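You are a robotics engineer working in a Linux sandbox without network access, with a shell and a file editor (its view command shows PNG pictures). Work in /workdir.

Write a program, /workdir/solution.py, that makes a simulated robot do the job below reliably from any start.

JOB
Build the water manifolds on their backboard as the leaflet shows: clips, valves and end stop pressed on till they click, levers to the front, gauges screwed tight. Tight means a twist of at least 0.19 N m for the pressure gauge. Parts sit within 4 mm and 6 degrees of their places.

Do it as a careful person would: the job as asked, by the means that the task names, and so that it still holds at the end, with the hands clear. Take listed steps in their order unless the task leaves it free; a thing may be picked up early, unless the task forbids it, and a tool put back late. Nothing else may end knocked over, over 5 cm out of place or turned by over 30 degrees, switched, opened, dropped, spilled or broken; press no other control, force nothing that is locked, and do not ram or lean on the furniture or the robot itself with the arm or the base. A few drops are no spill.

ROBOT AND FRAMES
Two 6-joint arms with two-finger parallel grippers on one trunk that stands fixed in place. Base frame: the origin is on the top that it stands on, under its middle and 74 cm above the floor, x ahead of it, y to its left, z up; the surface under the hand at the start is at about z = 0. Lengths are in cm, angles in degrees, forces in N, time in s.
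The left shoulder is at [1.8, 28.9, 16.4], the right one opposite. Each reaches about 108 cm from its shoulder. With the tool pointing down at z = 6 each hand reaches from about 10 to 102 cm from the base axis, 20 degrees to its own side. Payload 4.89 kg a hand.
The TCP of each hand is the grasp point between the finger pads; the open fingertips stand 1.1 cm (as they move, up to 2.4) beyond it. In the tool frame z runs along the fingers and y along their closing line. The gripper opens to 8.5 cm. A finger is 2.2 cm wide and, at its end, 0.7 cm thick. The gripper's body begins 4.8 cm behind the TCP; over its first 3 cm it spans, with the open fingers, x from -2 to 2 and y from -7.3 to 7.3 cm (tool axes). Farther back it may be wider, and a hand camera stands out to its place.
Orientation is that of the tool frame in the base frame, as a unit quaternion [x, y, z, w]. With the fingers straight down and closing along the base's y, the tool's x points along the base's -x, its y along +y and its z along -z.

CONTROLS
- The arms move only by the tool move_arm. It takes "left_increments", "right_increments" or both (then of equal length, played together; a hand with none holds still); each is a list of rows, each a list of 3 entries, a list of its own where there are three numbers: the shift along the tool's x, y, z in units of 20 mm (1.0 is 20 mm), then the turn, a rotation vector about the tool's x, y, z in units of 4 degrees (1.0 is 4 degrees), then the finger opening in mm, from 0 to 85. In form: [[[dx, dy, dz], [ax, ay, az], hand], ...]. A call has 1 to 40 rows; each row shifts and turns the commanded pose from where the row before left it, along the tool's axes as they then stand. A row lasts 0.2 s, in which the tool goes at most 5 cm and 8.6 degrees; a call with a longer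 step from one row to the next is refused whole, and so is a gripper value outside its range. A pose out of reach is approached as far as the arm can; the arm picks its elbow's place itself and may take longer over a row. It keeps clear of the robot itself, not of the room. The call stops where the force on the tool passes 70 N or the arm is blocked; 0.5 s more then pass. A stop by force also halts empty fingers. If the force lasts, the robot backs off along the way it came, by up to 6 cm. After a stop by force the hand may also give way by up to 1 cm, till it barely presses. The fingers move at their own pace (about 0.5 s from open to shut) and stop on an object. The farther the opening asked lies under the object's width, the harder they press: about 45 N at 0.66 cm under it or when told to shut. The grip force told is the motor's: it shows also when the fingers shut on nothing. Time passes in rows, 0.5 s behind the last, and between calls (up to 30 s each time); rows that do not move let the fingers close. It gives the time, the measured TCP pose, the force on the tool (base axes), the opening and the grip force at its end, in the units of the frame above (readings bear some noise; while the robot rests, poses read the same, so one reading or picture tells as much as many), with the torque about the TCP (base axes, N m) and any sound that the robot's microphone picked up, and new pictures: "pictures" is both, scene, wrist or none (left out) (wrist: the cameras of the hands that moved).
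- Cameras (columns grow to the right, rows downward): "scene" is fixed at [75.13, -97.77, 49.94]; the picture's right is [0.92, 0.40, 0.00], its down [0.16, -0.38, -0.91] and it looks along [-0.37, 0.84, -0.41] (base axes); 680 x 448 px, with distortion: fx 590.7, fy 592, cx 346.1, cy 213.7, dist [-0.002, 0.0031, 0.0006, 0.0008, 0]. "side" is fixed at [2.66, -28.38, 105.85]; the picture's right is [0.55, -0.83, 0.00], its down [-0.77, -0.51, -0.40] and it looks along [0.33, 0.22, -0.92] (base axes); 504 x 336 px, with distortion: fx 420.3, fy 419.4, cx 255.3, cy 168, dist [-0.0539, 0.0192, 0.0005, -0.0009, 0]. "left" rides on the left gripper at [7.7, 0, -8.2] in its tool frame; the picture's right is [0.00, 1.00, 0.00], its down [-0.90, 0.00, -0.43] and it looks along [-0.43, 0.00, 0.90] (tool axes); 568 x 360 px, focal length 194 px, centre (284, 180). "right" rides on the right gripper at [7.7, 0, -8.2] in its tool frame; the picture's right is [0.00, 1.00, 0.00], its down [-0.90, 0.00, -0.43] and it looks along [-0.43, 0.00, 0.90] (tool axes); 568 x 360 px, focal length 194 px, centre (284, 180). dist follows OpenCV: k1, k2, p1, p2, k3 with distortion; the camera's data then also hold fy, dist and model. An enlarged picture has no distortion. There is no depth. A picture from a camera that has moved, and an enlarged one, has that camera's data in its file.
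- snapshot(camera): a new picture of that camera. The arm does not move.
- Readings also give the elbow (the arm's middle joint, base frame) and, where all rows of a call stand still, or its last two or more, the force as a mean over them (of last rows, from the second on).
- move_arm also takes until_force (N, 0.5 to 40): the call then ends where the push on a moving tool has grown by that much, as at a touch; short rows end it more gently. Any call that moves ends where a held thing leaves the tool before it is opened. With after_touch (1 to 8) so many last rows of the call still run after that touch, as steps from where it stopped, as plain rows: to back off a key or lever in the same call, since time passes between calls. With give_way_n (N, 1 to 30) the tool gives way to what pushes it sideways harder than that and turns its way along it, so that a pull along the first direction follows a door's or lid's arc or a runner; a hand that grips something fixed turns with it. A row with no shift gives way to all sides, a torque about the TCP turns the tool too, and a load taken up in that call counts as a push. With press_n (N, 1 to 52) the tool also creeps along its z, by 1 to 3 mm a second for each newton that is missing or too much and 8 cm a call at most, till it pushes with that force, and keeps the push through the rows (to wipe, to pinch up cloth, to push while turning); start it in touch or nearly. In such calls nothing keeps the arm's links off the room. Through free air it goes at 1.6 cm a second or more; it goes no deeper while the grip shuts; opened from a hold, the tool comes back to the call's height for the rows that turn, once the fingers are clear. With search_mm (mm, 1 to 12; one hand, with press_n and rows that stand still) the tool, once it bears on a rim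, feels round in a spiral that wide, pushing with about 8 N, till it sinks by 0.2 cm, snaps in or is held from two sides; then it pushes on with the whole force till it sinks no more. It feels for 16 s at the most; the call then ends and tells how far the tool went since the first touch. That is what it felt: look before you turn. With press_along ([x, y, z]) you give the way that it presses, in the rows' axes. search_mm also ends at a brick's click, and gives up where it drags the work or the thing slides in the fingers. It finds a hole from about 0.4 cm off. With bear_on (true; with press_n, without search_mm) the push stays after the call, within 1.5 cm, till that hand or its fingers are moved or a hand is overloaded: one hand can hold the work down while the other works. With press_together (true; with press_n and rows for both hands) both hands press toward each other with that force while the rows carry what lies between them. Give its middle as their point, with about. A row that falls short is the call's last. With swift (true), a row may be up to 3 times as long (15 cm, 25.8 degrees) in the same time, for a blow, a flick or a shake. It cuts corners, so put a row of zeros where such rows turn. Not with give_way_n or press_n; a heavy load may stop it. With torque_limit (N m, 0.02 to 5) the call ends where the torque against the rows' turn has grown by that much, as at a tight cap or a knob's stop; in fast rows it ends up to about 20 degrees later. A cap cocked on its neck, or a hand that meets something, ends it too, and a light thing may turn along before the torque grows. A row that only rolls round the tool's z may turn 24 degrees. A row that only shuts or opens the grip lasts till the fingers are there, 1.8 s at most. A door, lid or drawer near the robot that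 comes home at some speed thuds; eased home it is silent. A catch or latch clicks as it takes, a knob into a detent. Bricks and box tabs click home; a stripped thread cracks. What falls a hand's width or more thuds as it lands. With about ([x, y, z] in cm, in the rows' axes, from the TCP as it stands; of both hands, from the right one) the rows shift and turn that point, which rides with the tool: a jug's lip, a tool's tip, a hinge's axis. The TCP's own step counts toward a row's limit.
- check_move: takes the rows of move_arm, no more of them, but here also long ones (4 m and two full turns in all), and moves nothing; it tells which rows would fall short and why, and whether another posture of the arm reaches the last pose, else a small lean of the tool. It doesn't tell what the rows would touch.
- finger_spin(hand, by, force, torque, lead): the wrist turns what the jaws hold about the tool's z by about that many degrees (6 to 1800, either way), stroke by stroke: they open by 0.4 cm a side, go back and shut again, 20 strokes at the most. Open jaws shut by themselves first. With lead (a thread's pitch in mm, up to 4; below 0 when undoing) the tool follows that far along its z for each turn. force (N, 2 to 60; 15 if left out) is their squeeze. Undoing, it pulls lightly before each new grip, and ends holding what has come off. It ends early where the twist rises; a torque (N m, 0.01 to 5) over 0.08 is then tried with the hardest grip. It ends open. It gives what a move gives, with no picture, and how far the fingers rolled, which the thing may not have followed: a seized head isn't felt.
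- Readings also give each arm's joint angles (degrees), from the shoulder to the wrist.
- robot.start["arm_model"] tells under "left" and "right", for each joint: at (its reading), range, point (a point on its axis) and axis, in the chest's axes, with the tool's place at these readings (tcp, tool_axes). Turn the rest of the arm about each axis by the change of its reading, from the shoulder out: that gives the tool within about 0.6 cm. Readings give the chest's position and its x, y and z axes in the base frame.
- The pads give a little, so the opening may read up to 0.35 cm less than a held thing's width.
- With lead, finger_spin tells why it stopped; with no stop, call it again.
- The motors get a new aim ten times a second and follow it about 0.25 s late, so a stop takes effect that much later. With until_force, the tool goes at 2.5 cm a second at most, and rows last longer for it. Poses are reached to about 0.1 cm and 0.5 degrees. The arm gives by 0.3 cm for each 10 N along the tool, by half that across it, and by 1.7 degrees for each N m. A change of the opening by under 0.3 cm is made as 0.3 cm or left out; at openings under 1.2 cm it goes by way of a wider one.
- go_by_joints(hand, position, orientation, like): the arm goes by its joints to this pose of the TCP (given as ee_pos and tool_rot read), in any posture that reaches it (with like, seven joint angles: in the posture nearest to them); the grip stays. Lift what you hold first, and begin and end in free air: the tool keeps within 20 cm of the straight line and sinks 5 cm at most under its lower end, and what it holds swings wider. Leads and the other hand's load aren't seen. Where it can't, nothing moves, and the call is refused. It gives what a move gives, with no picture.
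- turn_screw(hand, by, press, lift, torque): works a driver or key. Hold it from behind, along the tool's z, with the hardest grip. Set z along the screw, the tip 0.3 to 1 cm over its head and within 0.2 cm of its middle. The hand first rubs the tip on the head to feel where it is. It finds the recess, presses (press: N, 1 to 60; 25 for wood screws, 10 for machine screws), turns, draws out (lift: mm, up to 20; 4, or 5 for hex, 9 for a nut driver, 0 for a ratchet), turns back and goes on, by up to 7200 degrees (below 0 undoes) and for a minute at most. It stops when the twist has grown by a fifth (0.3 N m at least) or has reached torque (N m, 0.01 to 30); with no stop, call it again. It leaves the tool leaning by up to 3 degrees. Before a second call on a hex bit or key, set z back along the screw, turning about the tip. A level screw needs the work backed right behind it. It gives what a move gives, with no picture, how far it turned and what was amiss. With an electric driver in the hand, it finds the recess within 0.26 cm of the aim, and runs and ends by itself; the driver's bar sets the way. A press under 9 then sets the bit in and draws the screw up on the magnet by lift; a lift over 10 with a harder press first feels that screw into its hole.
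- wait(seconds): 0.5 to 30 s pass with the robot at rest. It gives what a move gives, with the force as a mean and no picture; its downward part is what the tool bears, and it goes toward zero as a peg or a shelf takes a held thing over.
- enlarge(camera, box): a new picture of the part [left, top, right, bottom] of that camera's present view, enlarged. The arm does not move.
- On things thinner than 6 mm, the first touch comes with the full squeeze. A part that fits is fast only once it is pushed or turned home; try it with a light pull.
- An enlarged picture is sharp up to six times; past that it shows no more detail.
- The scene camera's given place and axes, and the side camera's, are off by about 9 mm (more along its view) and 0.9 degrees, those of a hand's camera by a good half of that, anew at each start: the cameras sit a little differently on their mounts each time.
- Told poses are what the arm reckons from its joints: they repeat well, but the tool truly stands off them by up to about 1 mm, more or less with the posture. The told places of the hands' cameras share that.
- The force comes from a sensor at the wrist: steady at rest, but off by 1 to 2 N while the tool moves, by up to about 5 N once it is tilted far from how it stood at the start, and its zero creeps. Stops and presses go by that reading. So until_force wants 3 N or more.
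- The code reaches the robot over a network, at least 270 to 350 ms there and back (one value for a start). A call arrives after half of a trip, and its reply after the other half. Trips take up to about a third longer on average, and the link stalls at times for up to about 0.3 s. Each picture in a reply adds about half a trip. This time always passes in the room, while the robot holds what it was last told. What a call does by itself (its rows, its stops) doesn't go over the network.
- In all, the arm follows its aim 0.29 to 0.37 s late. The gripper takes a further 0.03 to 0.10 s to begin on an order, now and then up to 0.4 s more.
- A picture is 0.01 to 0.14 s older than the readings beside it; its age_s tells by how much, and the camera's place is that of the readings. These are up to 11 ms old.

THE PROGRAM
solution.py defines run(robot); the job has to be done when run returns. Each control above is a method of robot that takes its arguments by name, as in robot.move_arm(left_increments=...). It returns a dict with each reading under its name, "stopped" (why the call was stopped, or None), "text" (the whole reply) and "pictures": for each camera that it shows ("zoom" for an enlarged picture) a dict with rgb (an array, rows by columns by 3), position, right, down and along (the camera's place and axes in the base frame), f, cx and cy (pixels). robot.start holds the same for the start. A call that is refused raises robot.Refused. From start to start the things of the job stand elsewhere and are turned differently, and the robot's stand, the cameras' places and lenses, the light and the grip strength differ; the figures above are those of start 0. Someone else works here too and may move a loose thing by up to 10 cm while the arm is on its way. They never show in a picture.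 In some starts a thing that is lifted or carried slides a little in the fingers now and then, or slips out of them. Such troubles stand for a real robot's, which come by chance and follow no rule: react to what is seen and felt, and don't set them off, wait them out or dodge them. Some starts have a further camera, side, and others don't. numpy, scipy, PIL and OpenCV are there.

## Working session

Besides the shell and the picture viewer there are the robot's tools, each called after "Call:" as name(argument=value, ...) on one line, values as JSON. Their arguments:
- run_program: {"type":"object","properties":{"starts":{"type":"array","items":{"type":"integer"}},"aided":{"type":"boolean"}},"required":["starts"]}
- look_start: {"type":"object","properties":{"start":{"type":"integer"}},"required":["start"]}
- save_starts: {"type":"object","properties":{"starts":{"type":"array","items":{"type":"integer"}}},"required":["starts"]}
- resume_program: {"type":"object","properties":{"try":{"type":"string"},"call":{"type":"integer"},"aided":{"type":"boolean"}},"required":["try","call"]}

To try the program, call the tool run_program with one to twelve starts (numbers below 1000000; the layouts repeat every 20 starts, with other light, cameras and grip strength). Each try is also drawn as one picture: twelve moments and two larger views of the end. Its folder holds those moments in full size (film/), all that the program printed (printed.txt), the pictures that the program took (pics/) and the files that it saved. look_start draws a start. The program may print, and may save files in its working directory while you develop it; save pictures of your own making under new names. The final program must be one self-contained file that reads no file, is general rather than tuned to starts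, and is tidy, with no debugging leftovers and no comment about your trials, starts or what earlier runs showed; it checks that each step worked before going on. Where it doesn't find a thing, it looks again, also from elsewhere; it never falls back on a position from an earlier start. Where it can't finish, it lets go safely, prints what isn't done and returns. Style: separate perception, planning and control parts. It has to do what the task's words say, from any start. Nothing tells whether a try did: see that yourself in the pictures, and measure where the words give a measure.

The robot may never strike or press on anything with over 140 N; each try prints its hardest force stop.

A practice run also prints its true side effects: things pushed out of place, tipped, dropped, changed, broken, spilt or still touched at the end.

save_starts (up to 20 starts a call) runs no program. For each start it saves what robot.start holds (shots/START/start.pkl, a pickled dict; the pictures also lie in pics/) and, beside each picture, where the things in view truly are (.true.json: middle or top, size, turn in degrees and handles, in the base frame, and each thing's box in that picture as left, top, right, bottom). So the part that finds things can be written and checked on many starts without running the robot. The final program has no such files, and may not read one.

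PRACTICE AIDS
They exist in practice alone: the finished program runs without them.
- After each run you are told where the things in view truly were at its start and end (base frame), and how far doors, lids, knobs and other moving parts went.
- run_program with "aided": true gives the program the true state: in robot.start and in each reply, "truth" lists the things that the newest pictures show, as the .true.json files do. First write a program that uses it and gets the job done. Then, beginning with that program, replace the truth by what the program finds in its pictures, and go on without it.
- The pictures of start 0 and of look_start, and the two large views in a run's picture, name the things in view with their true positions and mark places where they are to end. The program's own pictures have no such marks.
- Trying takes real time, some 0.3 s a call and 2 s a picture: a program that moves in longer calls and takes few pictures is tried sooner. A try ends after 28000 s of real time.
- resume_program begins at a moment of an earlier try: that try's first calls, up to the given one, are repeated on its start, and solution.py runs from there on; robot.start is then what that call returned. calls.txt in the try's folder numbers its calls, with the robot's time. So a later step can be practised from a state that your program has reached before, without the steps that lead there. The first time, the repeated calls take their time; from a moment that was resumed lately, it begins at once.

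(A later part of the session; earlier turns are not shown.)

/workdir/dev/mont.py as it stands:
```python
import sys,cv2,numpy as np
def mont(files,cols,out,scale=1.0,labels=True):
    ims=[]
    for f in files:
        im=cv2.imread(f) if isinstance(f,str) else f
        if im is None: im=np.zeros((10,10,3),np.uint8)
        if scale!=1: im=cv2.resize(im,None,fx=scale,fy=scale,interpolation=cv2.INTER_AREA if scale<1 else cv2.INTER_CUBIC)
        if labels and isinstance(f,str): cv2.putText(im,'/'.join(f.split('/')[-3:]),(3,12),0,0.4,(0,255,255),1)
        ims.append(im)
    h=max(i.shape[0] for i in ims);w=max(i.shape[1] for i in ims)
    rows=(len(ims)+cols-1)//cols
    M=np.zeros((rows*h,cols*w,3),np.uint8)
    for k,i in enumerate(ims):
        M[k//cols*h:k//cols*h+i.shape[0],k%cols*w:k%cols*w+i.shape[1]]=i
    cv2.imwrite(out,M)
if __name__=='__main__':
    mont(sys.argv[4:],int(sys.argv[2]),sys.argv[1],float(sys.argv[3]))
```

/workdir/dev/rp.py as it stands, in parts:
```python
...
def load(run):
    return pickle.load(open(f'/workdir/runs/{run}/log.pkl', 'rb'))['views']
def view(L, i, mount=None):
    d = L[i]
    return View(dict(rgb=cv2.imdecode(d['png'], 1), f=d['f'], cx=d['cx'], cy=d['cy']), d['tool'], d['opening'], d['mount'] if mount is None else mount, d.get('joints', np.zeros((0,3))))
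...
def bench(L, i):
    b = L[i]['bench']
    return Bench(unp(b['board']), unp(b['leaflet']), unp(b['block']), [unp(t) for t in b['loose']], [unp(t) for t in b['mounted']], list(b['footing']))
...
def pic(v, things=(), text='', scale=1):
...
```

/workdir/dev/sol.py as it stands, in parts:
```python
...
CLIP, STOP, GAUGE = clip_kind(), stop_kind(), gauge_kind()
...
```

```bash
cd /workdir; sed -n 290,530p dev/src/50_job.py; cat dev/wrap.py
```

```text
                start = raised(arm.tool, -0.2)
                arm.send(arm.rows([start, shift(*way) @ start], 0.4), until_force=25)
                thing.pose = shift(*((arm.tool - start)[:3, 3] * (1, 1, 0))) @ thing.pose
                arm.withdraw(HOVER)
                return True
        return False

    def clear_one_of(self, things, insist=False):
        for thing in things:
            if thing in self.bench.loose:
                thing, views, arm = self.inspect(thing, None)
                if self.clear(thing, arm, views) or (insist and self.drag(thing)):
                    return True
        return False

    # ---- making fast

    def lay(self, arm, tool):
        arm.feel(raised(tool, -0.5), 8, 0.25)
        if arm.above(tool) > 0.35:
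            arm.press(12, search_mm=4)
        return True

    def press(self, arm, tool):
        """Pushes a part on, harder and harder, till it clicks; where it bears on a rim, the way in is felt for."""
        clicks, kind = self.link.clicks, arm.load.kind
        arm.feel(raised(tool, -0.2), 6, 0.15)
        if arm.above(tool) > (1.7 if kind is CLIP else 2.5):
            raise Setback("something is in the way")
        stroke = 1.7 if kind in VALVE.values() else 0.6
        for force, entered in ((22, stroke), (36, min(stroke, 1.1)), (50, min(stroke, 1.1))):
            if arm.above(tool) > entered:
                arm.press(20, search_mm=4)
            if arm.above(tool) < (0.15 if self.link.clicks > clicks else -0.8):
                break
            arm.press(force)
        return self.link.clicks > clicks

    def screw(self, arm, tool):
        """Starts the thread with the part held fast; the fingers open for a new stroke only once it resists a pull."""
        for again in (False, True, True):
            arm.roll(min(0.0, 45 - arm.reading("joint angles")[6]))
            arm.feel(pose(tool[:3, 3], arm.tool[:3, :3]), 4, 0.15)
            if arm.above(tool) > 1.7:
                raise Setback("something is in the way")
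            if again or arm.above(tool) > 0.9:
                arm.press(10, search_mm=3)
            arm.roll(120, press_n=5)
            if arm.feel(raised(arm.tool, 1.2), 14, 0.12):
                return arm.screw(TIGHT, THREAD_LEAD)
        raise Setback("the thread doesn't take")

    def reach_over(self, thing, tools, opening):
        """Brings a hand over the easiest of these poses round a mounted thing; gives the arm and the pose."""
        room = Room(self.bench, thing)
        options = [(arm.effort(tool, room), arm, tool) for arm in self.pilot.arms for tool in tools
                   if room.gap(raised(tool, -1.0), arm.boxes(opening)) > SNUG]
        for effort, arm, tool in sorted(options, key=lambda option: option[0] + 0.01 * distance(option[1].tool, option[2])):
            if np.isfinite(effort) and self.pilot.travel(arm, raised(tool, HOVER / 2)):
                arm.set_opening(opening)
                return arm, tool
        raise Setback(f"no hand gets over the {thing.kind.name}")

    def push_home(self, thing):
        """Presses on a part's top with the shut fingertips, as hard as a push fit can need."""
        top = apply(thing.pose, (0, 0, corners(thing.kind.shape)[:, 2].max() + tip_reach(SHUT)))
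        yaws = heading(self.bench.board.pose[:, 0]) + np.arange(0, 360, 90)
        arm, tool = self.reach_over(thing, [downward(top, yaw) for yaw in yaws], SHUT)
        arm.feel(raised(tool, -1.0), 6, 0.2)
        for force in (30, 51):
            arm.press(force)
        self.let_go(arm)
        return True

    def tighten(self, thing):
        tools, (width, *_), _ = zip(*grips_from_above(thing))
        arm, tool = self.reach_over(thing, tools, width + 1.2)
        tight = not arm.feel(tool, 7, 0.4) and arm.screw(TIGHT, THREAD_LEAD)
        self.let_go(arm)
        return tight

    # ---- the steps

    def seat(self, step):
        return (self.bench.board.pose if step.on is None else step.on.thing.pose) @ step.place

    def sight_at_seat(self, step):
        """The part of a step as it now sits on or near its seat; None if it isn't there."""
        seat = self.seat(step)
        ideal = Thing(step.kind, seat)
        nearest = min(self.pilot.arms, key=lambda arm: distance(arm.tool, seat))
        views, _ = self.pilot.look(ideal.centre, 20 + 1.5 * ideal.radius, nearest, self.front)
        self.bench.loose = [thing for thing in self.bench.loose if not overlap(thing, ideal) or thing.kind is not step.kind]
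        others = self.bench.things(step.thing)
        sights = [fit(views, Thing(step.kind, raised(seat, z)), others, UPRIGHT, (0.5, 0.3, 0.2, 0.12))
                  for z in (0.0, 0.9, 1.8)]
        best = measure(views, max(sights, key=lambda thing: thing.score), others)
        return best if best.score > DOUBTFUL else None

    def deliver(self, step):
        """Fetches a step's part and fits it; or, where something stands in the way of that, removes the hindrance."""
        bench, seat = self.bench, self.seat(step)
        if bench.lacking(step.kind) > 0:
            self.search(step.kind)
        thing = min((thing for thing in bench.loose if thing.kind is step.kind), default=None,
                    key=lambda thing: np.linalg.norm(thing.centre - seat[:3, 3]) + 100 * (thing.lean > 25))
        if thing is None:
            step.attempts += 4
            raise Setback(f"no {step.kind.name} was found")
        if sits_home(thing, seat):
            step.delivered, step.fastened = True, step.means == "lay"
            return
        squatters = [other for other in bench.loose if other is not thing
                     and any(overlap(Thing(step.kind, raised(seat, z)), other) for z in (0, 2, 4))]
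        if self.clear_one_of(squatters, insist=True):
            return
        rough = self.pilot.feasible(lambda arms, room: mounting_plans(arms, thing, seat, room), thing)
        thing, views, arm = self.inspect(thing, rough[0].limb if rough else None)
        plan = self.pilot.feasible(lambda arms, room: mounting_plans(arms, thing, seat, room), thing, arm)
        if plan is None:
            if not (self.clear(thing, arm, views) or self.clear_one_of(neighbours(bench, thing, seat))
                    or self.drag(thing)):
                raise Setback(f"the {thing.kind.name} can't be taken as it lies")
            return
        grasp, goal = plan
        first_sight = self.pick(thing, grasp, views)
        tool = self.carry(grasp.limb, goal, first_sight)
        self.trouble.append(seat[:3, 3])
        step.delivered, step.fastened = True, False
        step.fastened = getattr(self, step.means)(grasp.limb, tool)
        self.let_go(grasp.limb)

    def confirm(self, step):
        """Checks by eye that a part sits home, and makes it fast if it only stands in its place."""
        seat = self.seat(step)
        for last in (False, False, True):
            thing = self.sight_at_seat(step)
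            if thing is None:
                step.delivered = False
                raise Setback("it isn't on its seat")
            if sits_home(thing, seat) and step.fastened:
                if step.means == "lay":
                    seat = seat @ shift(x=np.clip((inverse(seat) @ thing.pose)[0, 3], -0.25, 0.25))
                step.thing = Thing(step.kind, seat)
                self.bench.mounted.append(step.thing)
                return
            self.bench.loose.append(thing)
            if last or step.means == "lay" or not lined_up(thing, seat):
                step.delivered = False
                aside, height, tilt, twist = deviation(thing, seat)
                raise Setback(f"it sits {aside:.1f} cm aside, {height:.1f} cm high and {max(tilt, twist):.0f} degrees off")
            step.fastened = self.push_home(thing) if step.means == "press" else self.tighten(thing)

    def set_aside(self, arm):
        """Puts what a hand holds down on a bare spot."""
        held, room = Thing(arm.load.kind, arm.tool @ arm.load.pose), Room(self.bench)
        grasp = Grasp(arm, arm.tool, arm.opening, arm.opening + 1.0, 0.0)
        rotation = turnings(held, arm.tool, arm.boxes(grasp.opening))[1]
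        rotation = held.pose[:3, :3] if rotation is None else rotation
        for goal in setting_down(grasp, arm.load, rotation, free_spots(self.bench, held, room), room):
            tool = goal @ inverse(arm.load.pose)
            if self.pilot.travel(arm, raised(tool, HOVER / 2)):
                return self.put_down(arm, tool)
        self.put_down(arm, raised(arm.tool, -apply(held.pose, corners(held.kind.shape))[:, 2].min()))

    def recover(self):
        """Leaves both hands empty and clear of everything."""
        for arm in self.pilot.arms:
            if arm.load is not None:
                held = Thing(arm.load.kind, arm.tool @ arm.load.pose)
                lost = arm.opening < 0.4
                for step in self.steps:
                    if step.delivered and step.thing is None and step.kind is held.kind:
                        step.delivered = lost
                if lost:
                    self.trouble.append(held.centre * (1, 1, 0) + 3 * Z)
                    arm.load = None
                else:
                    arm.move([raised(arm.tool, HOVER / 2)], 1.0)
                    self.set_aside(arm)
            if arm.tool[2, 3] < 20:
                arm.send(arm.rows([raised(arm.tool, 20 - arm.tool[2, 3])], 2.0))

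    def review(self):
        """Looks over the board, and opens the steps again whose parts no longer sit home."""
        views, _ = self.pilot.look(self.on_board(0, 0, 9), 42, yaw=self.front)
        clipped = any(thing.kind is not MANIFOLD["red"] and thing.kind is not MANIFOLD["blue"]
                      for thing in self.bench.mounted)
        for step in self.steps:
            if step.thing is None or (step.means == "lay" and clipped):
                continue
            sight = fit(views, step.thing, self.bench.things(step.thing), UPRIGHT, (0.4, 0.25, 0.15))
            if sight.score < SURE or not sits_home(sight, step.thing.pose):
                sight = self.sight_at_seat(step)
            if sight is None or not sits_home(sight, step.thing.pose):
                self.bench.mounted.remove(step.thing)
                step.thing = None

    def open_steps(self):
        return [step for step in self.steps if step.thing is None]

    def attempt(self, step):
        """One go at a step. The board is looked over at the end, and wherever things have gone wrong on it."""
        if not step.delivered:
            self.deliver(step)
        if step.delivered:
            self.confirm(step)
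            if step.attempts > 2 or not self.open_steps():
                self.review()

    def build(self):
        """Works at the first open step, till all are done or one has been tried too often."""
        self.get_ready()
        upset = False
        while self.open_steps() and self.open_steps()[0].attempts < ATTEMPTS:
            step = self.open_steps()[0]
            try:
                step.attempts += 1
                if upset:
                    self.recover()
                    if step.attempts % 4 == 0:
                        self.review()
                upset = False
                self.attempt(self.open_steps()[0])
            except Setback as setback:
                print(f"{step.name}: {setback}")
                self.setbacks, upset = self.setbacks + 1, True
        self.recover()


def run(robot):
    builder = Builder(robot)
    try:
        builder.build()
    except (Setback, robot.Refused) as reason:
        print(f"stopped: {reason}")
    undone = [step.name for step in builder.steps if step.thing is None]
    print("not done: " + ", ".join(undone) if undone else "all steps done and checked")


# ---------------- dev only ----------------
import pickle, time, traceback, builtins
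np.set_printoptions(precision=2, suppress=True, linewidth=200)
_trace = []; _log = dict(views=[], events=[]); _st = dict(n=0, t=0, truth=[], b=None)
def _t(*a):
    _trace.append('[%d %.0fs] ' % (_st['n'], _st['t']) + ' '.join(str(x) for x in a))
def _th(t):
    return None if t is None else '%s c=%s yaw=%.1f lean=%.1f s=%.2f' % (t.kind.name, t.centre.round(2), heading(t.pose[:, 0]), t.lean, t.score)
def _pk(t): return None if t is None else (t.kind.name, t.pose.copy(), t.score)
def _snap(b): return dict(board=_pk(b.board), leaflet=_pk(b.leaflet), block=_pk(b.block), loose=[_pk(t) for t in b.loose], mounted=[_pk(t) for t in b.mounted], footing=list(b.footing))
def _near(c):
    T = [t for t in _st['truth'] if np.linalg.norm(np.array(t['centre']) - c) < 4 and 'block' not in t['name']]
    return [(t['name'][:6], t['centre'], t['yaw'], t['tilt']) for t in sorted(T, key=lambda t: np.linalg.norm(np.array(t['centre']) - c))[:1]]
class _Robot:
    def __init__(s, r): s._r = r; s.start = r.start; s.Refused = r.Refused
    def __getattr__(s, name):
        def f(**k):
            try: r = getattr(s._r, name)(**k)
            except s.Refused as e:
                _t('REFUSED', name, str(e)[:200]); raise
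            _st['n'] += 1; _st['t'] = r.get('time_s', _st['t'])
            if r.get('truth'): _st['truth'] = r['truth']
            h = k.get('hand') or ('left' if 'left_increments' in k else 'right')
            o = {a: b for a, b in k.items() if 'increments' not in a and a not in ('box', 'camera', 'hand', 'press_along')}
            if name == 'check_move':
                if 'fall short' in r['text']: _t('   check:', r['text'][:5], r['text'][r['text'].find('(row'):][:70])
            elif name not in ('enlarge', 'snapshot') and (o or r['stopped'] or r.get('heard')):
                _t('  ', name[:6], h[0], o, 'p', r[h + '_ee_pos'], 'F', r[h + '_contact_force'], 'Mz', r[h + '_moment'][2], 'w', r[h + '_gripper_width'], str(r['stopped'] or '').replace('the force on the tool changed by as much as was asked; the ', 'touch ')[:(22 if o.get('until_force') else 130)], r.get('heard') or '', [(a, r[a]) for a in r if a.startswith(('fingers', 'search', 'felt'))] or '')
            return r
        return f
_vi = View.__init__
def _view_init(s, picture, tool, opening, mount, joints):
    _vi(s, picture, tool, opening, mount, joints); s.id = len(_log['views'])
    _log['views'].append(dict(png=cv2.imencode('.jpg', picture['rgb'], [cv2.IMWRITE_JPEG_QUALITY, 96, cv2.IMWRITE_JPEG_SAMPLING_FACTOR, cv2.IMWRITE_JPEG_SAMPLING_FACTOR_444])[1], f=picture['f'], cx=picture['cx'], cy=picture['cy'], tool=tool, opening=opening, mount=mount, joints=joints, call=_st['n'], truth=_st['truth'], bench=_snap(_st['b'].bench) if _st['b'] else None))
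View.__init__ = _view_init
def _hook(cls, name, after=None, before=None):
    g = getattr(cls, name)
    def f(*a, **k):
        if before: before(*a, **k)
        r = g(*a, **k)
        if after: after(r, *a, **k)
        return r
    setattr(cls, name, f)
_nv = lambda: 'v%d' % (len(_log['views']) - 1)
_hook(Builder, '__init__', lambda r, s, robot: _st.update(b=s))
_hook(Builder, 'find_board', lambda r, s, a: _t('board', _nv(), _th(s.bench.board)))
_hook(Builder, 'find_leaflet', lambda r, s: _t('leaflet', _nv(), _th(s.bench.leaflet)))
_hook(Builder, 'calibrate', lambda r, s, a: _t('calib', a.side, _nv(), a.mount[:3, 3], 'off', a.offset, _th(s.bench.board)))
_hook(Builder, 'get_ready', lambda r, s: [_t('   known', _th(t)) for t in [s.bench.block] + s.bench.loose])
_hook(Builder, 'scan', lambda r, s, p, span, *a, **k: _t(' scan', r[1].side, _nv(), np.round(p), round(span), 'loose', len(s.bench.loose)))
_hook(Builder, 'deliver', before=lambda s, step: _t('== attempt', step.name))
_hook(Builder, 'inspect', lambda r, s, t, a: _t(' inspect', _th(r[0]), _near(r[0].centre)))
_hook(Builder, 'pick', lambda r, s, t, g, v: _t(' picked', _nv(), g.limb.side, 'w %.2f/%.2f open %.1f cost %.1f' % (g.limb.opening, g.width, g.opening, g.cost), 'hdg %.0f tilt %.0f' % (heading(g.tool[:, 0]), angle_between(g.tool[:3, 2], -Z)), _near(t.centre)))
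def _held(r, s, arm, slides=None):
    slides = slides is not None
    d = r.pose @ inverse(arm.load.pose); w = Thing(r.kind, arm.tool @ arm.load.pose)
    _t('  held', _nv(), 'd', r.centre - arm.load.centre, 'rot', rotation_vector(d[:3, :3]).round(1), 's %.2f' % r.score, 'SLID' if slides and _near(w.centre) and np.linalg.norm(_near(w.centre)[0][1] - w.centre) > .25 else '', 'nominal', w.centre, '%.1f' % heading(w.pose[:, 0]), _near(w.centre))
_hook(Builder, 'held_pose', _held)
_hook(Builder, 'carry', lambda r, s, a, g, f: _t(' carried; tool', r[:3, 3]))
_hook(Builder, 'sight_at_seat', lambda r, s, step: _t(' seat', _nv(), r and np.round(deviation(r, s.seat(step)), 2), r and round(r.score, 2), _near(Thing(step.kind, s.seat(step)).centre), 'ideal', Thing(step.kind, s.seat(step)).centre))
_hook(Pilot, 'travel', lambda r, s, a, g, right_of_way=True: (not right_of_way or not r) and _t('  ', 'travel' if right_of_way else 'park', a.side, g[:3, 3].round(), 'ok' if r else 'NO'))
_hook(Builder, 'review', lambda r, s: _t('REVIEW', _nv(), [x.name for x in s.steps if x.thing is None]))
_run = run
def print(*a):
    _t('PRINT', *a); 'not done' in a[0] or 'all steps' in a[0] or 'Traceback' in a[0] and builtins.print(*a)
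    if a[0].startswith(('not done', 'all steps')): builtins.print(a[0][:60], '| setbacks', sum('PRINT' in l for l in _trace) - 1)
def run(robot):
    c = time.process_time()
    try: _run(_Robot(robot))
    except Exception:
        print(traceback.format_exc()[-900:])
    builtins.print('cpu %.0fs views %d' % (time.process_time() - c, len(_log['views'])))
    open('trace.txt', 'w').write('\n'.join(_trace).replace('np.float64', '') + '\n'); pickle.dump(_log, open('log.pkl', 'wb'))
def _twist(r, s, torque, lead):
    if r and _st['truth']:
        s.set_opening(SHUT); m = s.reading('moment')[2]
        s.send([[[0, 0, 0], [0, 0, .25], 0]] + [[[0, 0, 0], [0, 0, 0], 0]] * 2); _t('  TWIST %.2f' % (s.reading('moment')[2] - m))
_hook(Arm, 'screw', _twist)

_hook(Builder, 'drag', lambda r, s, t: _t(' DRAG', r, _th(t)))
_hook(Builder, 'put_down', before=lambda s, a, tool: _t(' put_down', _th(Thing(a.load.kind, tool @ a.load.pose)), 'tilt %.0f' % angle_between(tool[:3, 2], -Z)))
if DROP:
    _rng = np.random.default_rng(); _dr = dict(mode=None, done={})
    _carry, _send = Builder.carry, Arm.send
    def _spill(a, rows):
        rows = [[r[0], r[1], min(85, 10 * a.opening + 25)] for r in rows]; load, a.load = a.load, None
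        _t('DROP', load.kind.name, _dr['mode'], 'at', apply(inverse(_st['b'].bench.board.pose), (a.tool @ load.pose)[:3, 3])); _dr['mode'] = None
        _send(a, rows); a.stay(3); a.load = load; a.stay(1)
    def _send2(a, rows, **o):
        if _dr['mode'] == 'way' and a.load is not None and not o and len(rows) > 2 and np.hypot(*(a.tool[:3, :3] @ np.sum([r[0] for r in rows], 0))[:2]) > 2:
            k = int(_rng.integers(1, len(rows))); _send(a, rows[:k]); _spill(a, (rows[k:] + [[[0, 0, 0], [0, 0, 0], 0]] * 2)[:2])
        return _send(a, rows, **o)
    def _carry2(s, a, goal, first):
        step = s.open_steps()[0]; key = step.name
        if key not in _dr['done'] and any(w in key for w in DROP[2]):
            _dr['done'][key] = 1
            if _rng.random() < DROP[0]: _dr['mode'] = _rng.choice(DROP[1])
        tool = _carry(s, a, goal, first)
        if _dr['mode'] == 'trough' and step.on is not None:
            y = apply(inverse(s.bench.board.pose), goal[:3, 3])[1]
            a.move([raised(a.tool, 5)]); a.move([shift(*(s.bench.board.pose[:3, 1] * -y + _rng.normal(size=3) * (.8, .8, 0))) @ a.tool @ turn(Y, _rng.uniform(-20, 20))])
        elif _dr['mode']: a.move([shift(*(_rng.normal(size=3) * (.3, .3, 0))) @ a.tool])
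        if _dr['mode']: _spill(a, [[[0, 0, 0], [0, 0, 0], 0]] * 2)
        return tool
    Builder.carry, Arm.send = _carry2, _send2
```

```bash
cd /workdir; cat dev/rp.py dev/t7.py dev/t8.py dev/t9.py; grep -n "DROP" runs/035_start63/trace.txt; awk -F'[][ ]' '$2>=240 && $2<=330' runs/035_start63/trace.txt | cut -c1-260 | head -60
```

```text
"""offline replay of runs/X/log.pkl"""
import sys, pickle, numpy as np, cv2
sys.path.insert(0, '/workdir/dev')
from sol import *
from mont import mont
np.set_printoptions(precision=2, suppress=True, linewidth=200)
KINDS = {k.name: k for k in [BOARD, BLOCK, LEAFLET, *KIT]}
def load(run):
    return pickle.load(open(f'/workdir/runs/{run}/log.pkl', 'rb'))['views']
def view(L, i, mount=None):
    d = L[i]
    return View(dict(rgb=cv2.imdecode(d['png'], 1), f=d['f'], cx=d['cx'], cy=d['cy']), d['tool'], d['opening'], d['mount'] if mount is None else mount, d.get('joints', np.zeros((0,3))))
def unp(t): return None if t is None else Thing(KINDS[t[0]], t[1], t[2])
def bench(L, i):
    b = L[i]['bench']
    return Bench(unp(b['board']), unp(b['leaflet']), unp(b['block']), [unp(t) for t in b['loose']], [unp(t) for t in b['mounted']], list(b['footing']))
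def th(t):
    return None if t is None else '%-13s c=%s yaw=%.1f lean=%.1f s=%.2f' % (t.kind.name, t.centre.round(2), heading(t.pose[:, 0]), t.lean, t.score)
def pic(v, things=(), text='', scale=1):
    im = cv2.resize(v.rgb[..., ::-1].copy(), None, fx=scale, fy=scale, interpolation=cv2.INTER_CUBIC)
    things = [t for t in things if t is not None]
    for t in things:
        line = seen_outline(v, t, [o for o in things if o is not t])[0]
        for p in (v.project(line.points) + .5) * scale - .5:
            cv2.circle(im, tuple(int(round(x)) for x in p), 0 if scale == 1 else 1, (0, 255, 0), -1)
    cv2.putText(im, text, (4, 16), 0, .5, (0, 255, 255), 1)
    return im
from rp import *
def parts(view,thing,others):
    line, share, distinct = seen_outline(view, thing, others)
    if len(line)<8: return 'few'
    size = view.pixel_size(thing.centre)
    offsets, _ = edge_offsets(view, line, int(max(3, 0.25 / size)))
    sharp = np.abs(offsets) < max(1.2, 0.08 / size)
    inset = max(2 * size, 0.15) * line.normals
    a,b=view.colour_at(line.points - inset, line.inner),view.colour_at(line.points + inset, line.inner)
    return 'share %.2f distinct %.2f '%(share,distinct)+' '.join('%s n%d sharp %.2f in %.2f out %.2f;'%((COLOURS+('-',))[k],(line.inner==k).sum(),sharp[line.inner==k].mean(),a[line.inner==k].mean(),b[line.inner==k].mean()) for k in np.unique(line.inner))
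if __name__=='__main__':
    L=load('032_start4'); ims=[]
    g0=Thing(GAUGE,shift(36.6,-9.3,6.05)@turn(X,180))
    for i in range(160,200,2):
        V=[view(L,i),view(L,i+1)]; b=bench(L,i)
        if agreement(V,g0,b.things())[1]<.3: continue
        g=fit(V,g0,b.things())
        print(i,th(g),'px %.3f'%V[0].pixel_size(g.centre))
        for v in V:
            print('    ',parts(v,g,b.things()))
            im=pic(v,[g],scale=3); p=(v.project(g.centre[None])[0]*3).astype(int); im=cv2.copyMakeBorder(im,150,150,150,150,0)
            ims.append(im[max(p[1],0):max(p[1],0)+300,max(p[0],0):max(p[0],0)+300])
    mont(ims[:12],4,'m.png')
from rp import *
def crop(v,t,n=380,rings=()):
    s=min(n/(2.6*t.radius/v.pixel_size(t.centre)),8)
    im=cv2.resize(v.rgb[...,::-1].copy(),None,fx=s,fy=s,interpolation=cv2.INTER_CUBIC)
    im=(255*(im/255.)**.7).astype(np.uint8)
    for p in (v.project(seen_outline(v,t,[])[0].points)+.5)*s-.5: cv2.circle(im,tuple(p.round().astype(int)),1,(0,255,0),-1)
    a=np.linspace(0,2*np.pi,24)
    for r,z in rings:
        P=apply(t.pose,np.c_[r*np.cos(a),r*np.sin(a),z+0*a]); N=P-apply(t.pose,(0,0,z)); P=P[np.sum(N*(v.eye-P),1)>0]
        for p in (v.project(P)+.5)*s-.5: cv2.circle(im,tuple(p.round().astype(int)),1,(255,0,255),-1)
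    p=((v.project(t.centre[None])[0]+.5)*s).astype(int); im=cv2.copyMakeBorder(im,n,n,n,n,0)
    return im[p[1]+n//2:p[1]+n//2+n,p[0]+n//2:p[0]+n//2+n]
def best_views(L,t,rng,k=3):
    out=[]
    for i in rng:
        v=view(L,i)
        if v.contains(v.project(t.centre[None]),40)[0] and seen_outline(v,t,bench(L,i).things(t) if 0 else [o for o in bench(L,i).things() if np.linalg.norm(o.centre-t.centre)>1])[1]>.8:
            out.append((v.pixel_size(t.centre)/max(np.sin(np.radians(angle_between(v.eye-t.centre,t.pose[:3,2]))),.1),i))
    return [i for _,i in sorted(out)[:k]]
if __name__=='__main__':
    L=load('032_start4'); ims=[]
    st=[t for t in bench(L,160).mounted if t.kind is STOP][0]
    for i in best_views(L,st,range(108,240)): ims.append(crop(view(L,i),st,rings=[(1.24,2.1)]))
    g=Thing(GAUGE,shift(36.55,-9.3,6.05)@turn(X,180))
    for i in best_views(L,g,range(160,330),3): ims.append(crop(view(L,i),g,rings=[(1.2,1.3),(1.2,2.1)]))
    g=[t for t in bench(L,160).mounted if t.kind is GAUGE][0]
    for i in best_views(L,g,range(152,330),3): ims.append(crop(view(L,i),g))
    mont(ims,3,'m.png')
from rp import *
import time
run,a,z,kind=sys.argv[1],int(sys.argv[2]),int(sys.argv[3]),KINDS[sys.argv[4]]
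L=load(run); i=a
while i<z:
    if L[i+1]['call']-L[i]['call']>6 or abs(L[i]['tool'][2,3]-L[i+1]['tool'][2,3])>.3 or L[i]['opening']<8: i+=1; continue
    V=[view(L,i),view(L,i+1)]; b=bench(L,i); n=list(b.loose); c=time.time()
    b.loose=[t for t in b.loose if t.kind is not kind]
    b.update(V,kind)
    print(i,'%.0fs'%(time.time()-c),[th(t)+' axis %.0f'%heading(t.pose[:,2]) for t in b.loose if t.kind is kind or not any(np.linalg.norm(t.centre-o.centre)<1 for o in n)],[(t['centre'],t['yaw'],t['tilt']) for t in L[i]['truth'] if kind.name in t['name'] and t['tilt']>5])
    i+=2
42:[160 280s] DROP cold manifold way at [ -6.14 -21.53  12.96]
68:[245 435s] DROP clip trough at [-13.05  -0.51  10.48]
[244 434s]   held v50 d [-0.18  0.02  0.05] rot [-0.   0.6 -0.1] s 0.72  nominal [39.47 18.49 11.53] -90.3 [('saddle', [39.5, 18.5, 11.6], -90.0, 0)]
[244 434s]  carried; tool [39.5  18.52  9.42]
[245 435s] DROP clip trough at [-13.05  -0.51  10.48]
[248 440s] PRINT left clip: the clip slipped out of the fingers
[249 442s] == attempt left clip
[252 450s]    park right [ 42. -42.  42.] ok
[260 458s]  scan left v52 [39. 18.  3.] 43 loose 10
[269 484s]  scan left v54 [40. 17.  7.] 34 loose 10
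[269 484s]  inspect clip c=[39.52 16.49  7.15] yaw=-89.4 lean=0.6 s=0.75 [('saddle', [39.6, 16.5, 5.7], 91.0, 180)]
[276 498s]    move_a l {'until_force': 7} p [39.52, 16.46, 9.5] F [0.3, 0.0, 0.2] Mz 0.0 w 2.72   
[279 503s] PRINT left clip: the fingers didn't shut on the clip
[289 514s] REVIEW v57 ['left clip', 'right clip', 'red valve on outlet 1', 'red valve on outlet 2', 'end stop on outlet 3', 'blue valve on outlet 1', 'blue valve on outlet 2', 'blue valve on outlet 3', 'gauge on the hot manifold', 'gauge on the cold manifold']
[289 514s] == attempt left clip
[298 525s]  scan left v59 [40. 16.  7.] 34 loose 11
[298 525s]  inspect clip c=[39.52 16.46  7.15] yaw=-89.5 lean=0.6 s=0.76 [('saddle', [39.6, 16.5, 5.7], 91.0, 180)]
[305 542s]    move_a l {'until_force': 7} p [39.45, 16.51, 9.41] F [0.3, -0.7, -0.2] Mz 0.02 w 2.72   
[308 547s] PRINT left clip: the fingers didn't shut on the clip
[309 548s] == attempt left clip
[319 560s]  scan left v62 [40. 16.  7.] 34 loose 11
[319 560s]  inspect clip c=[39.56 16.49  7.15] yaw=-89.3 lean=0.6 s=0.68 [('saddle', [39.6, 16.5, 5.7], 91.0, 180)]
[326 574s]    move_a l {'until_force': 7} p [39.49, 16.46, 9.15] F [0.2, -0.7, -0.3] Mz 0.01 w 5.92   
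[329 580s] PRINT left clip: the fingers didn't shut on the clip
[330 581s] == attempt left clip
```

```bash
cd /workdir/dev; cat > t12.py <<'E'
from rp import *
L=load('035_start63'); ims=[]
for i in (53,54,55,58,59,60):
    v=view(L,i); b=bench(L,i+1); c=[t for t in b.loose if t.kind is CLIP and np.linalg.norm(t.centre-(39.5,16.5,7))<3]
    ims.append(pic(v,c,str(i)))
mont(ims,2,'m.png')
E
python t12.py
```

```text
(no output)
```

View /workdir/dev/m.png

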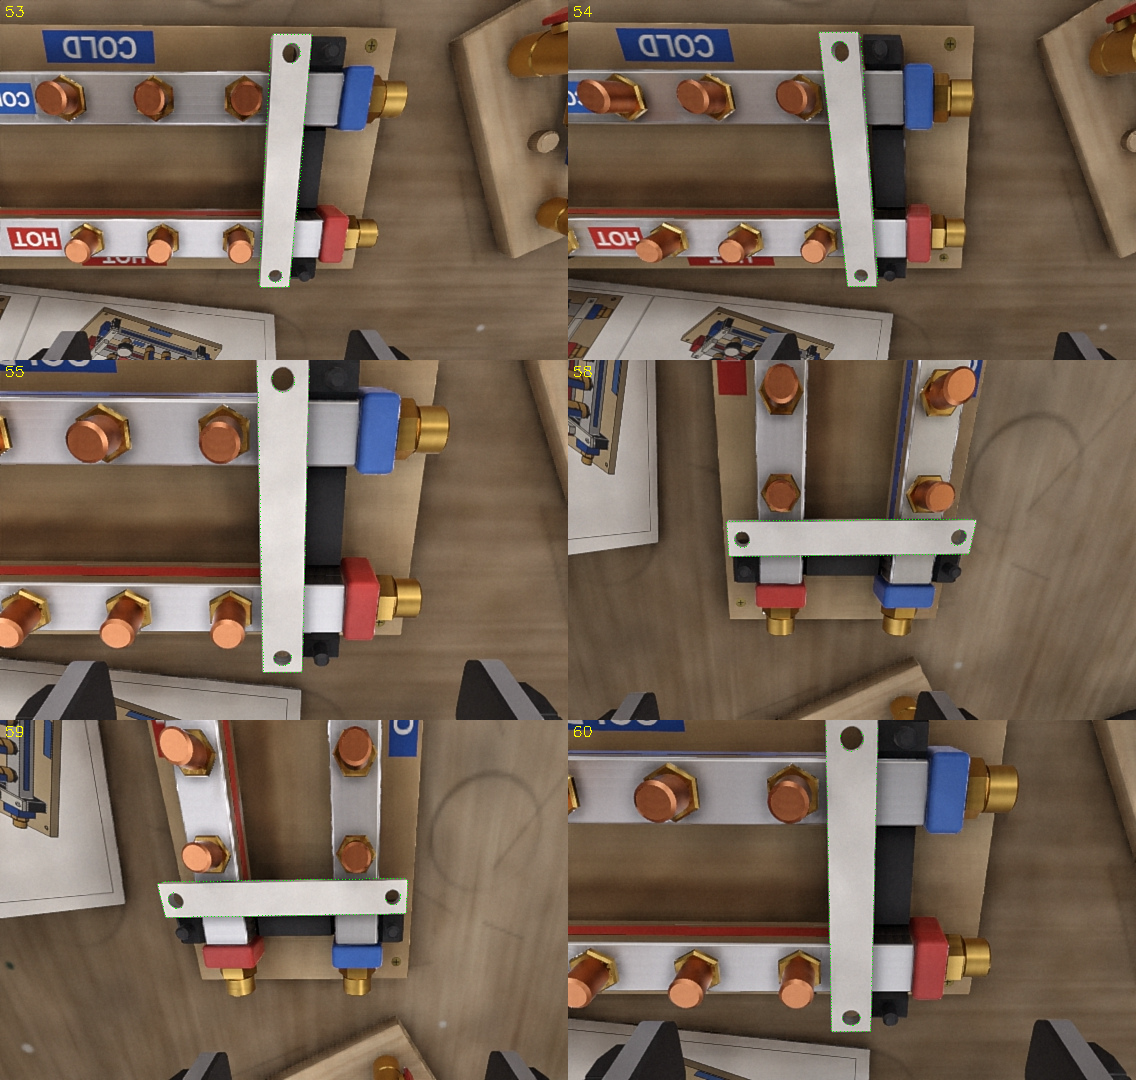

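```bash
cd /workdir; grep -n "DROP\|PRINT\|DRAG\|put_down\|picked\|inspect" runs/035_start72/trace.txt | cut -c1-230 | sed -n 20,110p
```

```text
94:[352 740s]  put_down clip c=[19.49 20.97  1.42] yaw=-85.9 lean=73.7 s=1.00 tilt 17
99:[370 772s]  inspect clip c=[ 41.31 -28.39   1.11] yaw=74.6 lean=0.0 s=0.94 [('saddle', [41.4, -28.4, 1.1], -105.0, 0)]
102:[379 789s]  picked v74 right w 1.28/1.35 open 2.8 cost 0.3 hdg 165 tilt 0 [('saddle', [41.3, -28.5, 1.1], -106.0, 0)]
113:[419 861s]  inspect clip c=[18.81 20.87  1.1 ] yaw=-89.1 lean=0.0 s=0.80 [('saddle', [18.8, 20.9, 1.1], 91.0, 0)]
116:[428 877s]  picked v83 left w 1.28/1.35 open 2.8 cost 0.5 hdg -179 tilt 0 [('saddle', [18.8, 20.8, 1.1], 91.0, 0)]
130:[464 930s]  inspect red valve c=[25.73 36.85  6.  ] yaw=-106.0 lean=0.0 s=0.83 [('ball v', [25.8, 36.9, 6.0], -106.0, 0)]
133:[473 960s]  picked v91 left w 1.52/1.55 open 3.0 cost 2.2 hdg -16 tilt 0 [('ball v', [25.8, 36.8, 6.0], -106.0, 0)]
142:[503 1021s]  inspect red valve c=[42.23 29.26  1.09] yaw=-43.6 lean=90.0 s=0.79 [('ball v', [42.2, 29.3, 1.1], -43.0, 90)]
145:[513 1060s]  picked v98 left w 2.48/2.45 open 3.8 cost 2.4 hdg 46 tilt 30 [('ball v', [42.2, 29.1, 1.1], -43.0, 90)]
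147:[519 1077s] PRINT red valve on outlet 2: the red valve has swung in the fingers
148:[523 1089s]  put_down red valve c=[19.48 24.97  1.76] yaw=2.4 lean=80.7 s=1.00 tilt 14
152:[537 1109s]  inspect red valve c=[19.32 24.76  1.09] yaw=34.7 lean=90.0 s=0.78 [('ball v', [19.3, 24.7, 1.1], 35.0, 90)]
156:[549 1151s]  picked v103 left w 3.47/3.38 open 4.8 cost 1.6 hdg -55 tilt 30 [('ball v', [19.5, 24.8, 1.1], 35.0, 90)]
158:[552 1157s] PRINT red valve on outlet 2: the red valve slipped out of the fingers
162:[569 1189s] PRINT red valve on outlet 2: the red valve isn't where it was
166:[585 1218s]  inspect red valve c=[40.79 26.22  1.09] yaw=94.7 lean=90.0 s=0.78 [('ball v', [40.9, 26.2, 1.1], 94.0, 90)]
169:[595 1256s]  picked v113 left w 1.57/1.56 open 2.6 cost 3.3 hdg -175 tilt 30 [('ball v', [40.8, 26.3, 1.1], 95.0, 90)]
171:[598 1265s] PRINT red valve on outlet 2: the red valve slipped out of the fingers
175:[615 1300s]  inspect red valve c=[24.13 28.5   1.09] yaw=174.6 lean=90.0 s=0.76 [('ball v', [24.1, 28.5, 1.1], 175.0, 90)]
178:[624 1329s]  picked v119 left w 3.47/3.38 open 4.8 cost 1.2 hdg 85 tilt 15 [('ball v', [24.1, 28.5, 1.1], 175.0, 90)]
181:[630 1338s]  put_down red valve c=[19.48 24.97  1.09] yaw=-119.9 lean=90.0 s=1.00 tilt 17
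185:[642 1355s]  inspect red valve c=[19.52 25.07  1.13] yaw=-119.6 lean=90.1 s=0.75 [('ball v', [19.4, 25.1, 1.1], -120.0, 90)]
188:[651 1388s]  picked v124 left w 3.47/3.37 open 4.8 cost 1.0 hdg 150 tilt 15 [('ball v', [19.4, 25.1, 1.1], -120.0, 90)]
191:[656 1400s]  put_down red valve c=[ 39.54 -27.01   1.1 ] yaw=-59.6 lean=90.1 s=1.00 tilt 15
196:[672 1433s]  inspect red valve c=[ 39.55 -27.02   1.11] yaw=-66.8 lean=87.9 s=0.80 [('ball v', [39.5, -27.0, 1.1], -60.0, 90)]
199:[681 1464s]  picked v129 right w 3.47/3.38 open 4.8 cost 1.1 hdg -150 tilt 15 [('ball v', [39.5, -27.1, 1.1], -60.0, 90)]
201:[683 1467s] PRINT red valve on outlet 2: the red valve slipped out of the fingers
206:[710 1509s]  inspect red valve c=[ 41.24 -24.57   1.09] yaw=-63.4 lean=90.0 s=0.74 [('ball v', [41.2, -24.6, 1.1], -63.0, 90)]
209:[719 1538s]  picked v137 right w 3.47/3.38 open 4.8 cost 1.1 hdg -153 tilt 15 [('ball v', [41.2, -24.7, 1.1], -64.0, 90)]
212:[724 1549s]  put_down red valve c=[ 39.54 -31.01   4.2 ] yaw=144.2 lean=0.0 s=1.00 tilt 75
217:[741 1577s]  inspect red valve c=[ 39.59 -30.98   4.12] yaw=141.7 lean=0.1 s=0.80 [('ball v', [39.5, -31.0, 4.2], 141.0, 0)]
220:[750 1594s]  picked v142 right w 1.52/1.55 open 3.0 cost 0.5 hdg 51 tilt 0 [('ball v', [39.6, -31.1, 4.2], 141.0, 1)]
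231:[790 1662s]  inspect end stop c=[33.59 40.82  3.3 ] yaw=-9.3 lean=0.0 s=0.88 [('end st', [33.6, 40.8, 3.3], -106.0, 0)]
234:[799 1680s]  picked v151 left w 2.48/2.50 open 3.9 cost 0.4 hdg -159 tilt 0 [('end st', [33.6, 40.8, 3.3], -106.0, 0)]
237:[806 1693s] DROP end stop hover at [ 0.92  4.98 10.99]
239:[809 1698s] PRINT end stop on outlet 3: the end stop slipped out of the fingers
245:[834 1740s]  inspect end stop c=[50.18  7.84  1.51] yaw=-1.2 lean=180.0 s=0.62 [('end st', [50.2, 7.8, 1.5], 63.0, 180)]
246:[838 1750s] PRINT end stop on outlet 3: the end stop has moved
249:[846 1759s]  inspect end stop c=[50.13  7.84  1.67] yaw=3.5 lean=179.4 s=0.62 [('end st', [50.2, 7.8, 1.5], 63.0, 180)]
252:[855 1778s]  picked v161 left w 2.48/2.49 open 3.5 cost 1.8 hdg -150 tilt 15 [('end st', [50.2, 7.8, 1.5], 64.0, 180)]
255:[860 1788s]  put_down end stop c=[ 39.54 -27.01   1.75] yaw=-165.3 lean=120.0 s=1.00 tilt 45
260:[876 1819s]  inspect end stop c=[ 39.96 -25.88   1.23] yaw=-27.5 lean=90.0 s=0.93 [('end st', [39.9, -25.9, 1.3], -28.0, 90)]
263:[885 1842s]  picked v166 right w 2.48/2.46 open 3.9 cost 1.7 hdg -117 tilt 30 [('end st', [40.1, -25.9, 1.3], -27.0, 90)]
265:[888 1846s] PRINT end stop on outlet 3: the end stop slipped out of the fingers
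269:[906 1871s]  inspect end stop c=[ 39.68 -35.53   1.26] yaw=-154.7 lean=89.9 s=0.92 [('end st', [39.7, -35.6, 1.3], 26.0, 90)]
272:[916 1891s]  picked v172 right w 2.48/2.49 open 3.9 cost 1.5 hdg 115 tilt 30 [('end st', [39.7, -35.5, 1.3], 25.0, 90)]
275:[922 1903s]  put_down end stop c=[ 39.54 -27.01   1.5 ] yaw=-143.5 lean=0.0 s=1.00 tilt 60
279:[936 1926s]  inspect end stop c=[ 39.59 -27.05   1.37] yaw=-144.0 lean=0.3 s=0.82 [('end st', [39.6, -27.1, 1.5], 63.0, 0)]
282:[945 1942s]  picked v177 right w 2.48/2.50 open 3.9 cost 0.3 hdg -174 tilt 0 [('end st', [39.6, -27.0, 1.5], 63.0, 0)]
284:[947 1945s] PRINT end stop on outlet 3: the end stop slipped out of the fingers
288:[965 1968s]  inspect end stop c=[ 40.82 -29.21   1.23] yaw=31.9 lean=90.0 s=0.90 [('end st', [40.9, -29.3, 1.3], 32.0, 90)]
291:[975 1988s]  picked v183 right w 2.48/2.46 open 3.9 cost 1.5 hdg -58 tilt 30 [('end st', [40.8, -29.3, 1.3], 32.0, 90)]
294:[981 2000s]  put_down end stop c=[ 39.54 -35.01   1.5 ] yaw=-149.9 lean=0.0 s=1.00 tilt 60
298:[996 2028s]  inspect end stop c=[ 39.6  -35.11   1.5 ] yaw=7.0 lean=0.0 s=0.77 [('end st', [39.7, -35.2, 1.5], -75.0, 0)]
301:[1005 2046s]  picked v188 right w 2.48/2.50 open 3.9 cost 0.3 hdg 172 tilt 0 [('end st', [39.7, -35.2, 1.5], -75.0, 0)]
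311:[1045 2116s]  inspect blue valve c=[31.53 35.16  6.  ] yaw=-105.8 lean=0.0 s=0.79 [('ball v', [31.5, 35.2, 6.0], -106.0, 0)]
314:[1054 2134s]  picked v197 left w 1.52/1.55 open 3.0 cost 0.3 hdg 164 tilt 0 [('ball v', [31.5, 35.2, 6.0], -106.0, 0)]
315:[1057 2140s] DROP blue valve way at [-16.13  -3.63  13.16]
316:[1060 2144s] PRINT blue valve on outlet 1: the blue valve slipped out of the fingers
320:[1078 2177s]  inspect blue valve c=[38.95 39.42  6.  ] yaw=-106.6 lean=0.0 s=0.82 [('ball v', [38.9, 39.4, 6.0], -106.0, 0)]
323:[1087 2201s]  picked v203 left w 1.52/1.55 open 3.0 cost 0.3 hdg 164 tilt 0 [('ball v', [38.9, 39.4, 6.0], -106.0, 0)]
331:[1115 2246s]  inspect blue valve c=[27.34 42.79  6.  ] yaw=-106.0 lean=0.0 s=0.85 [('ball v', [27.4, 42.8, 6.0], -106.0, 0)]
334:[1124 2261s]  picked v210 left w 1.52/1.55 open 3.0 cost 0.4 hdg 164 tilt 0 [('ball v', [27.4, 42.7, 6.0], -106.0, 0)]
343:[1152 2311s]  inspect blue valve c=[40.39 26.56  2.06] yaw=-96.9 lean=108.3 s=0.74 [('ball v', [40.3, 26.6, 2.0], -96.0, 110)]
346:[1162 2346s]  picked v217 left w 3.47/3.38 open 4.4 cost 1.4 hdg 126 tilt 30 [('ball v', [40.4, 26.6, 2.0], -94.0, 110)]
348:[1165 2355s] PRINT blue valve on outlet 3: the blue valve slipped out of the fingers
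377:[1209 2448s]  inspect blue valve c=[14.54 37.13  1.75] yaw=3.0 lean=94.1 s=0.73 [('ball v', [14.6, 37.0, 1.7], 3.0, 90)]
404:[1242 2485s]  picked v223 left w 2.27/2.64 open 4.0 cost 5.9 hdg 106 tilt 45 [('ball v', [14.6, 37.1, 1.7], 1.0, 90)]
406:[1244 2488s] PRINT blue valve on outlet 3: the blue valve slipped out of the fingers
419:[1278 2600s]  inspect blue valve c=[14.61 37.51  1.73] yaw=-7.8 lean=88.1 s=0.82 [('ball v', [14.6, 37.6, 1.6], -6.0, 90)]
459:[1359 2789s] PRINT blue valve on outlet 3: the fingers met something on the way to the blue valve
493:[1414 2878s]  inspect blue valve c=[14.62 37.51  1.52] yaw=-6.0 lean=90.6 s=0.89 [('ball v', [14.6, 37.6, 1.6], -6.0, 90)]
578:[1539 3098s] PRINT blue valve on outlet 3: the fingers didn't shut on the blue valve
602:[1571 3163s] PRINT blue valve on outlet 3: the blue valve isn't where it was
668:[1665 3324s] PRINT blue valve on outlet 3: the blue valve isn't where it was
694:[1735 3460s]  inspect blue valve c=[14.3  38.73  1.09] yaw=160.9 lean=90.0 s=0.48 [('ball v', [14.4, 38.7, 1.6], -18.0, 90)]
763:[1808 3574s]  DRAG True blue valve c=[17.8  36.89  1.09] yaw=160.9 lean=90.0 s=0.48
774:[1832 3616s] PRINT blue valve on outlet 3: the blue valve isn't where it was
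799:[1878 3719s]  inspect blue valve c=[14.51 38.53  1.71] yaw=-19.2 lean=89.6 s=0.85 [('ball v', [14.4, 38.7, 1.6], -18.0, 90)]
870:[1957 3855s]  DRAG True blue valve c=[18.19 37.01  1.71] yaw=-19.2 lean=89.6 s=0.85
894:[1992 3908s] PRINT blue valve on outlet 3: the blue valve isn't where it was
903:[2005 3924s] PRINT blue valve on outlet 3: the blue valve isn't where it was
973:[2111 4089s]  inspect blue valve c=[14.44 38.52  1.94] yaw=-15.7 lean=95.4 s=0.93 [('ball v', [14.4, 38.7, 1.6], -18.0, 90)]
1095:[2195 4230s]  DRAG True blue valve c=[17.99 36.95  1.94] yaw=-15.7 lean=95.4 s=0.93
1106:[2217 4273s] PRINT blue valve on outlet 3: the blue valve isn't where it was
1140:[2270 4410s] PRINT blue valve on outlet 3: the blue valve isn't where it was
1191:[2346 4537s] PRINT blue valve on outlet 3: the blue valve isn't where it was
1246:[2434 4697s]  inspect blue valve c=[14.47 38.61  2.1 ] yaw=-17.1 lean=93.2 s=0.91 [('ball v', [14.4, 38.7, 1.6], -18.0, 90)]
1365:[2518 4842s]  DRAG True blue valve c=[18.14 37.25  2.1 ] yaw=-17.1 lean=93.2 s=0.91
1376:[2539 4883s] PRINT blue valve on outlet 3: the blue valve isn't where it was
1411:[2597 5016s] PRINT blue valve on outlet 3: the blue valve isn't where it was
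```

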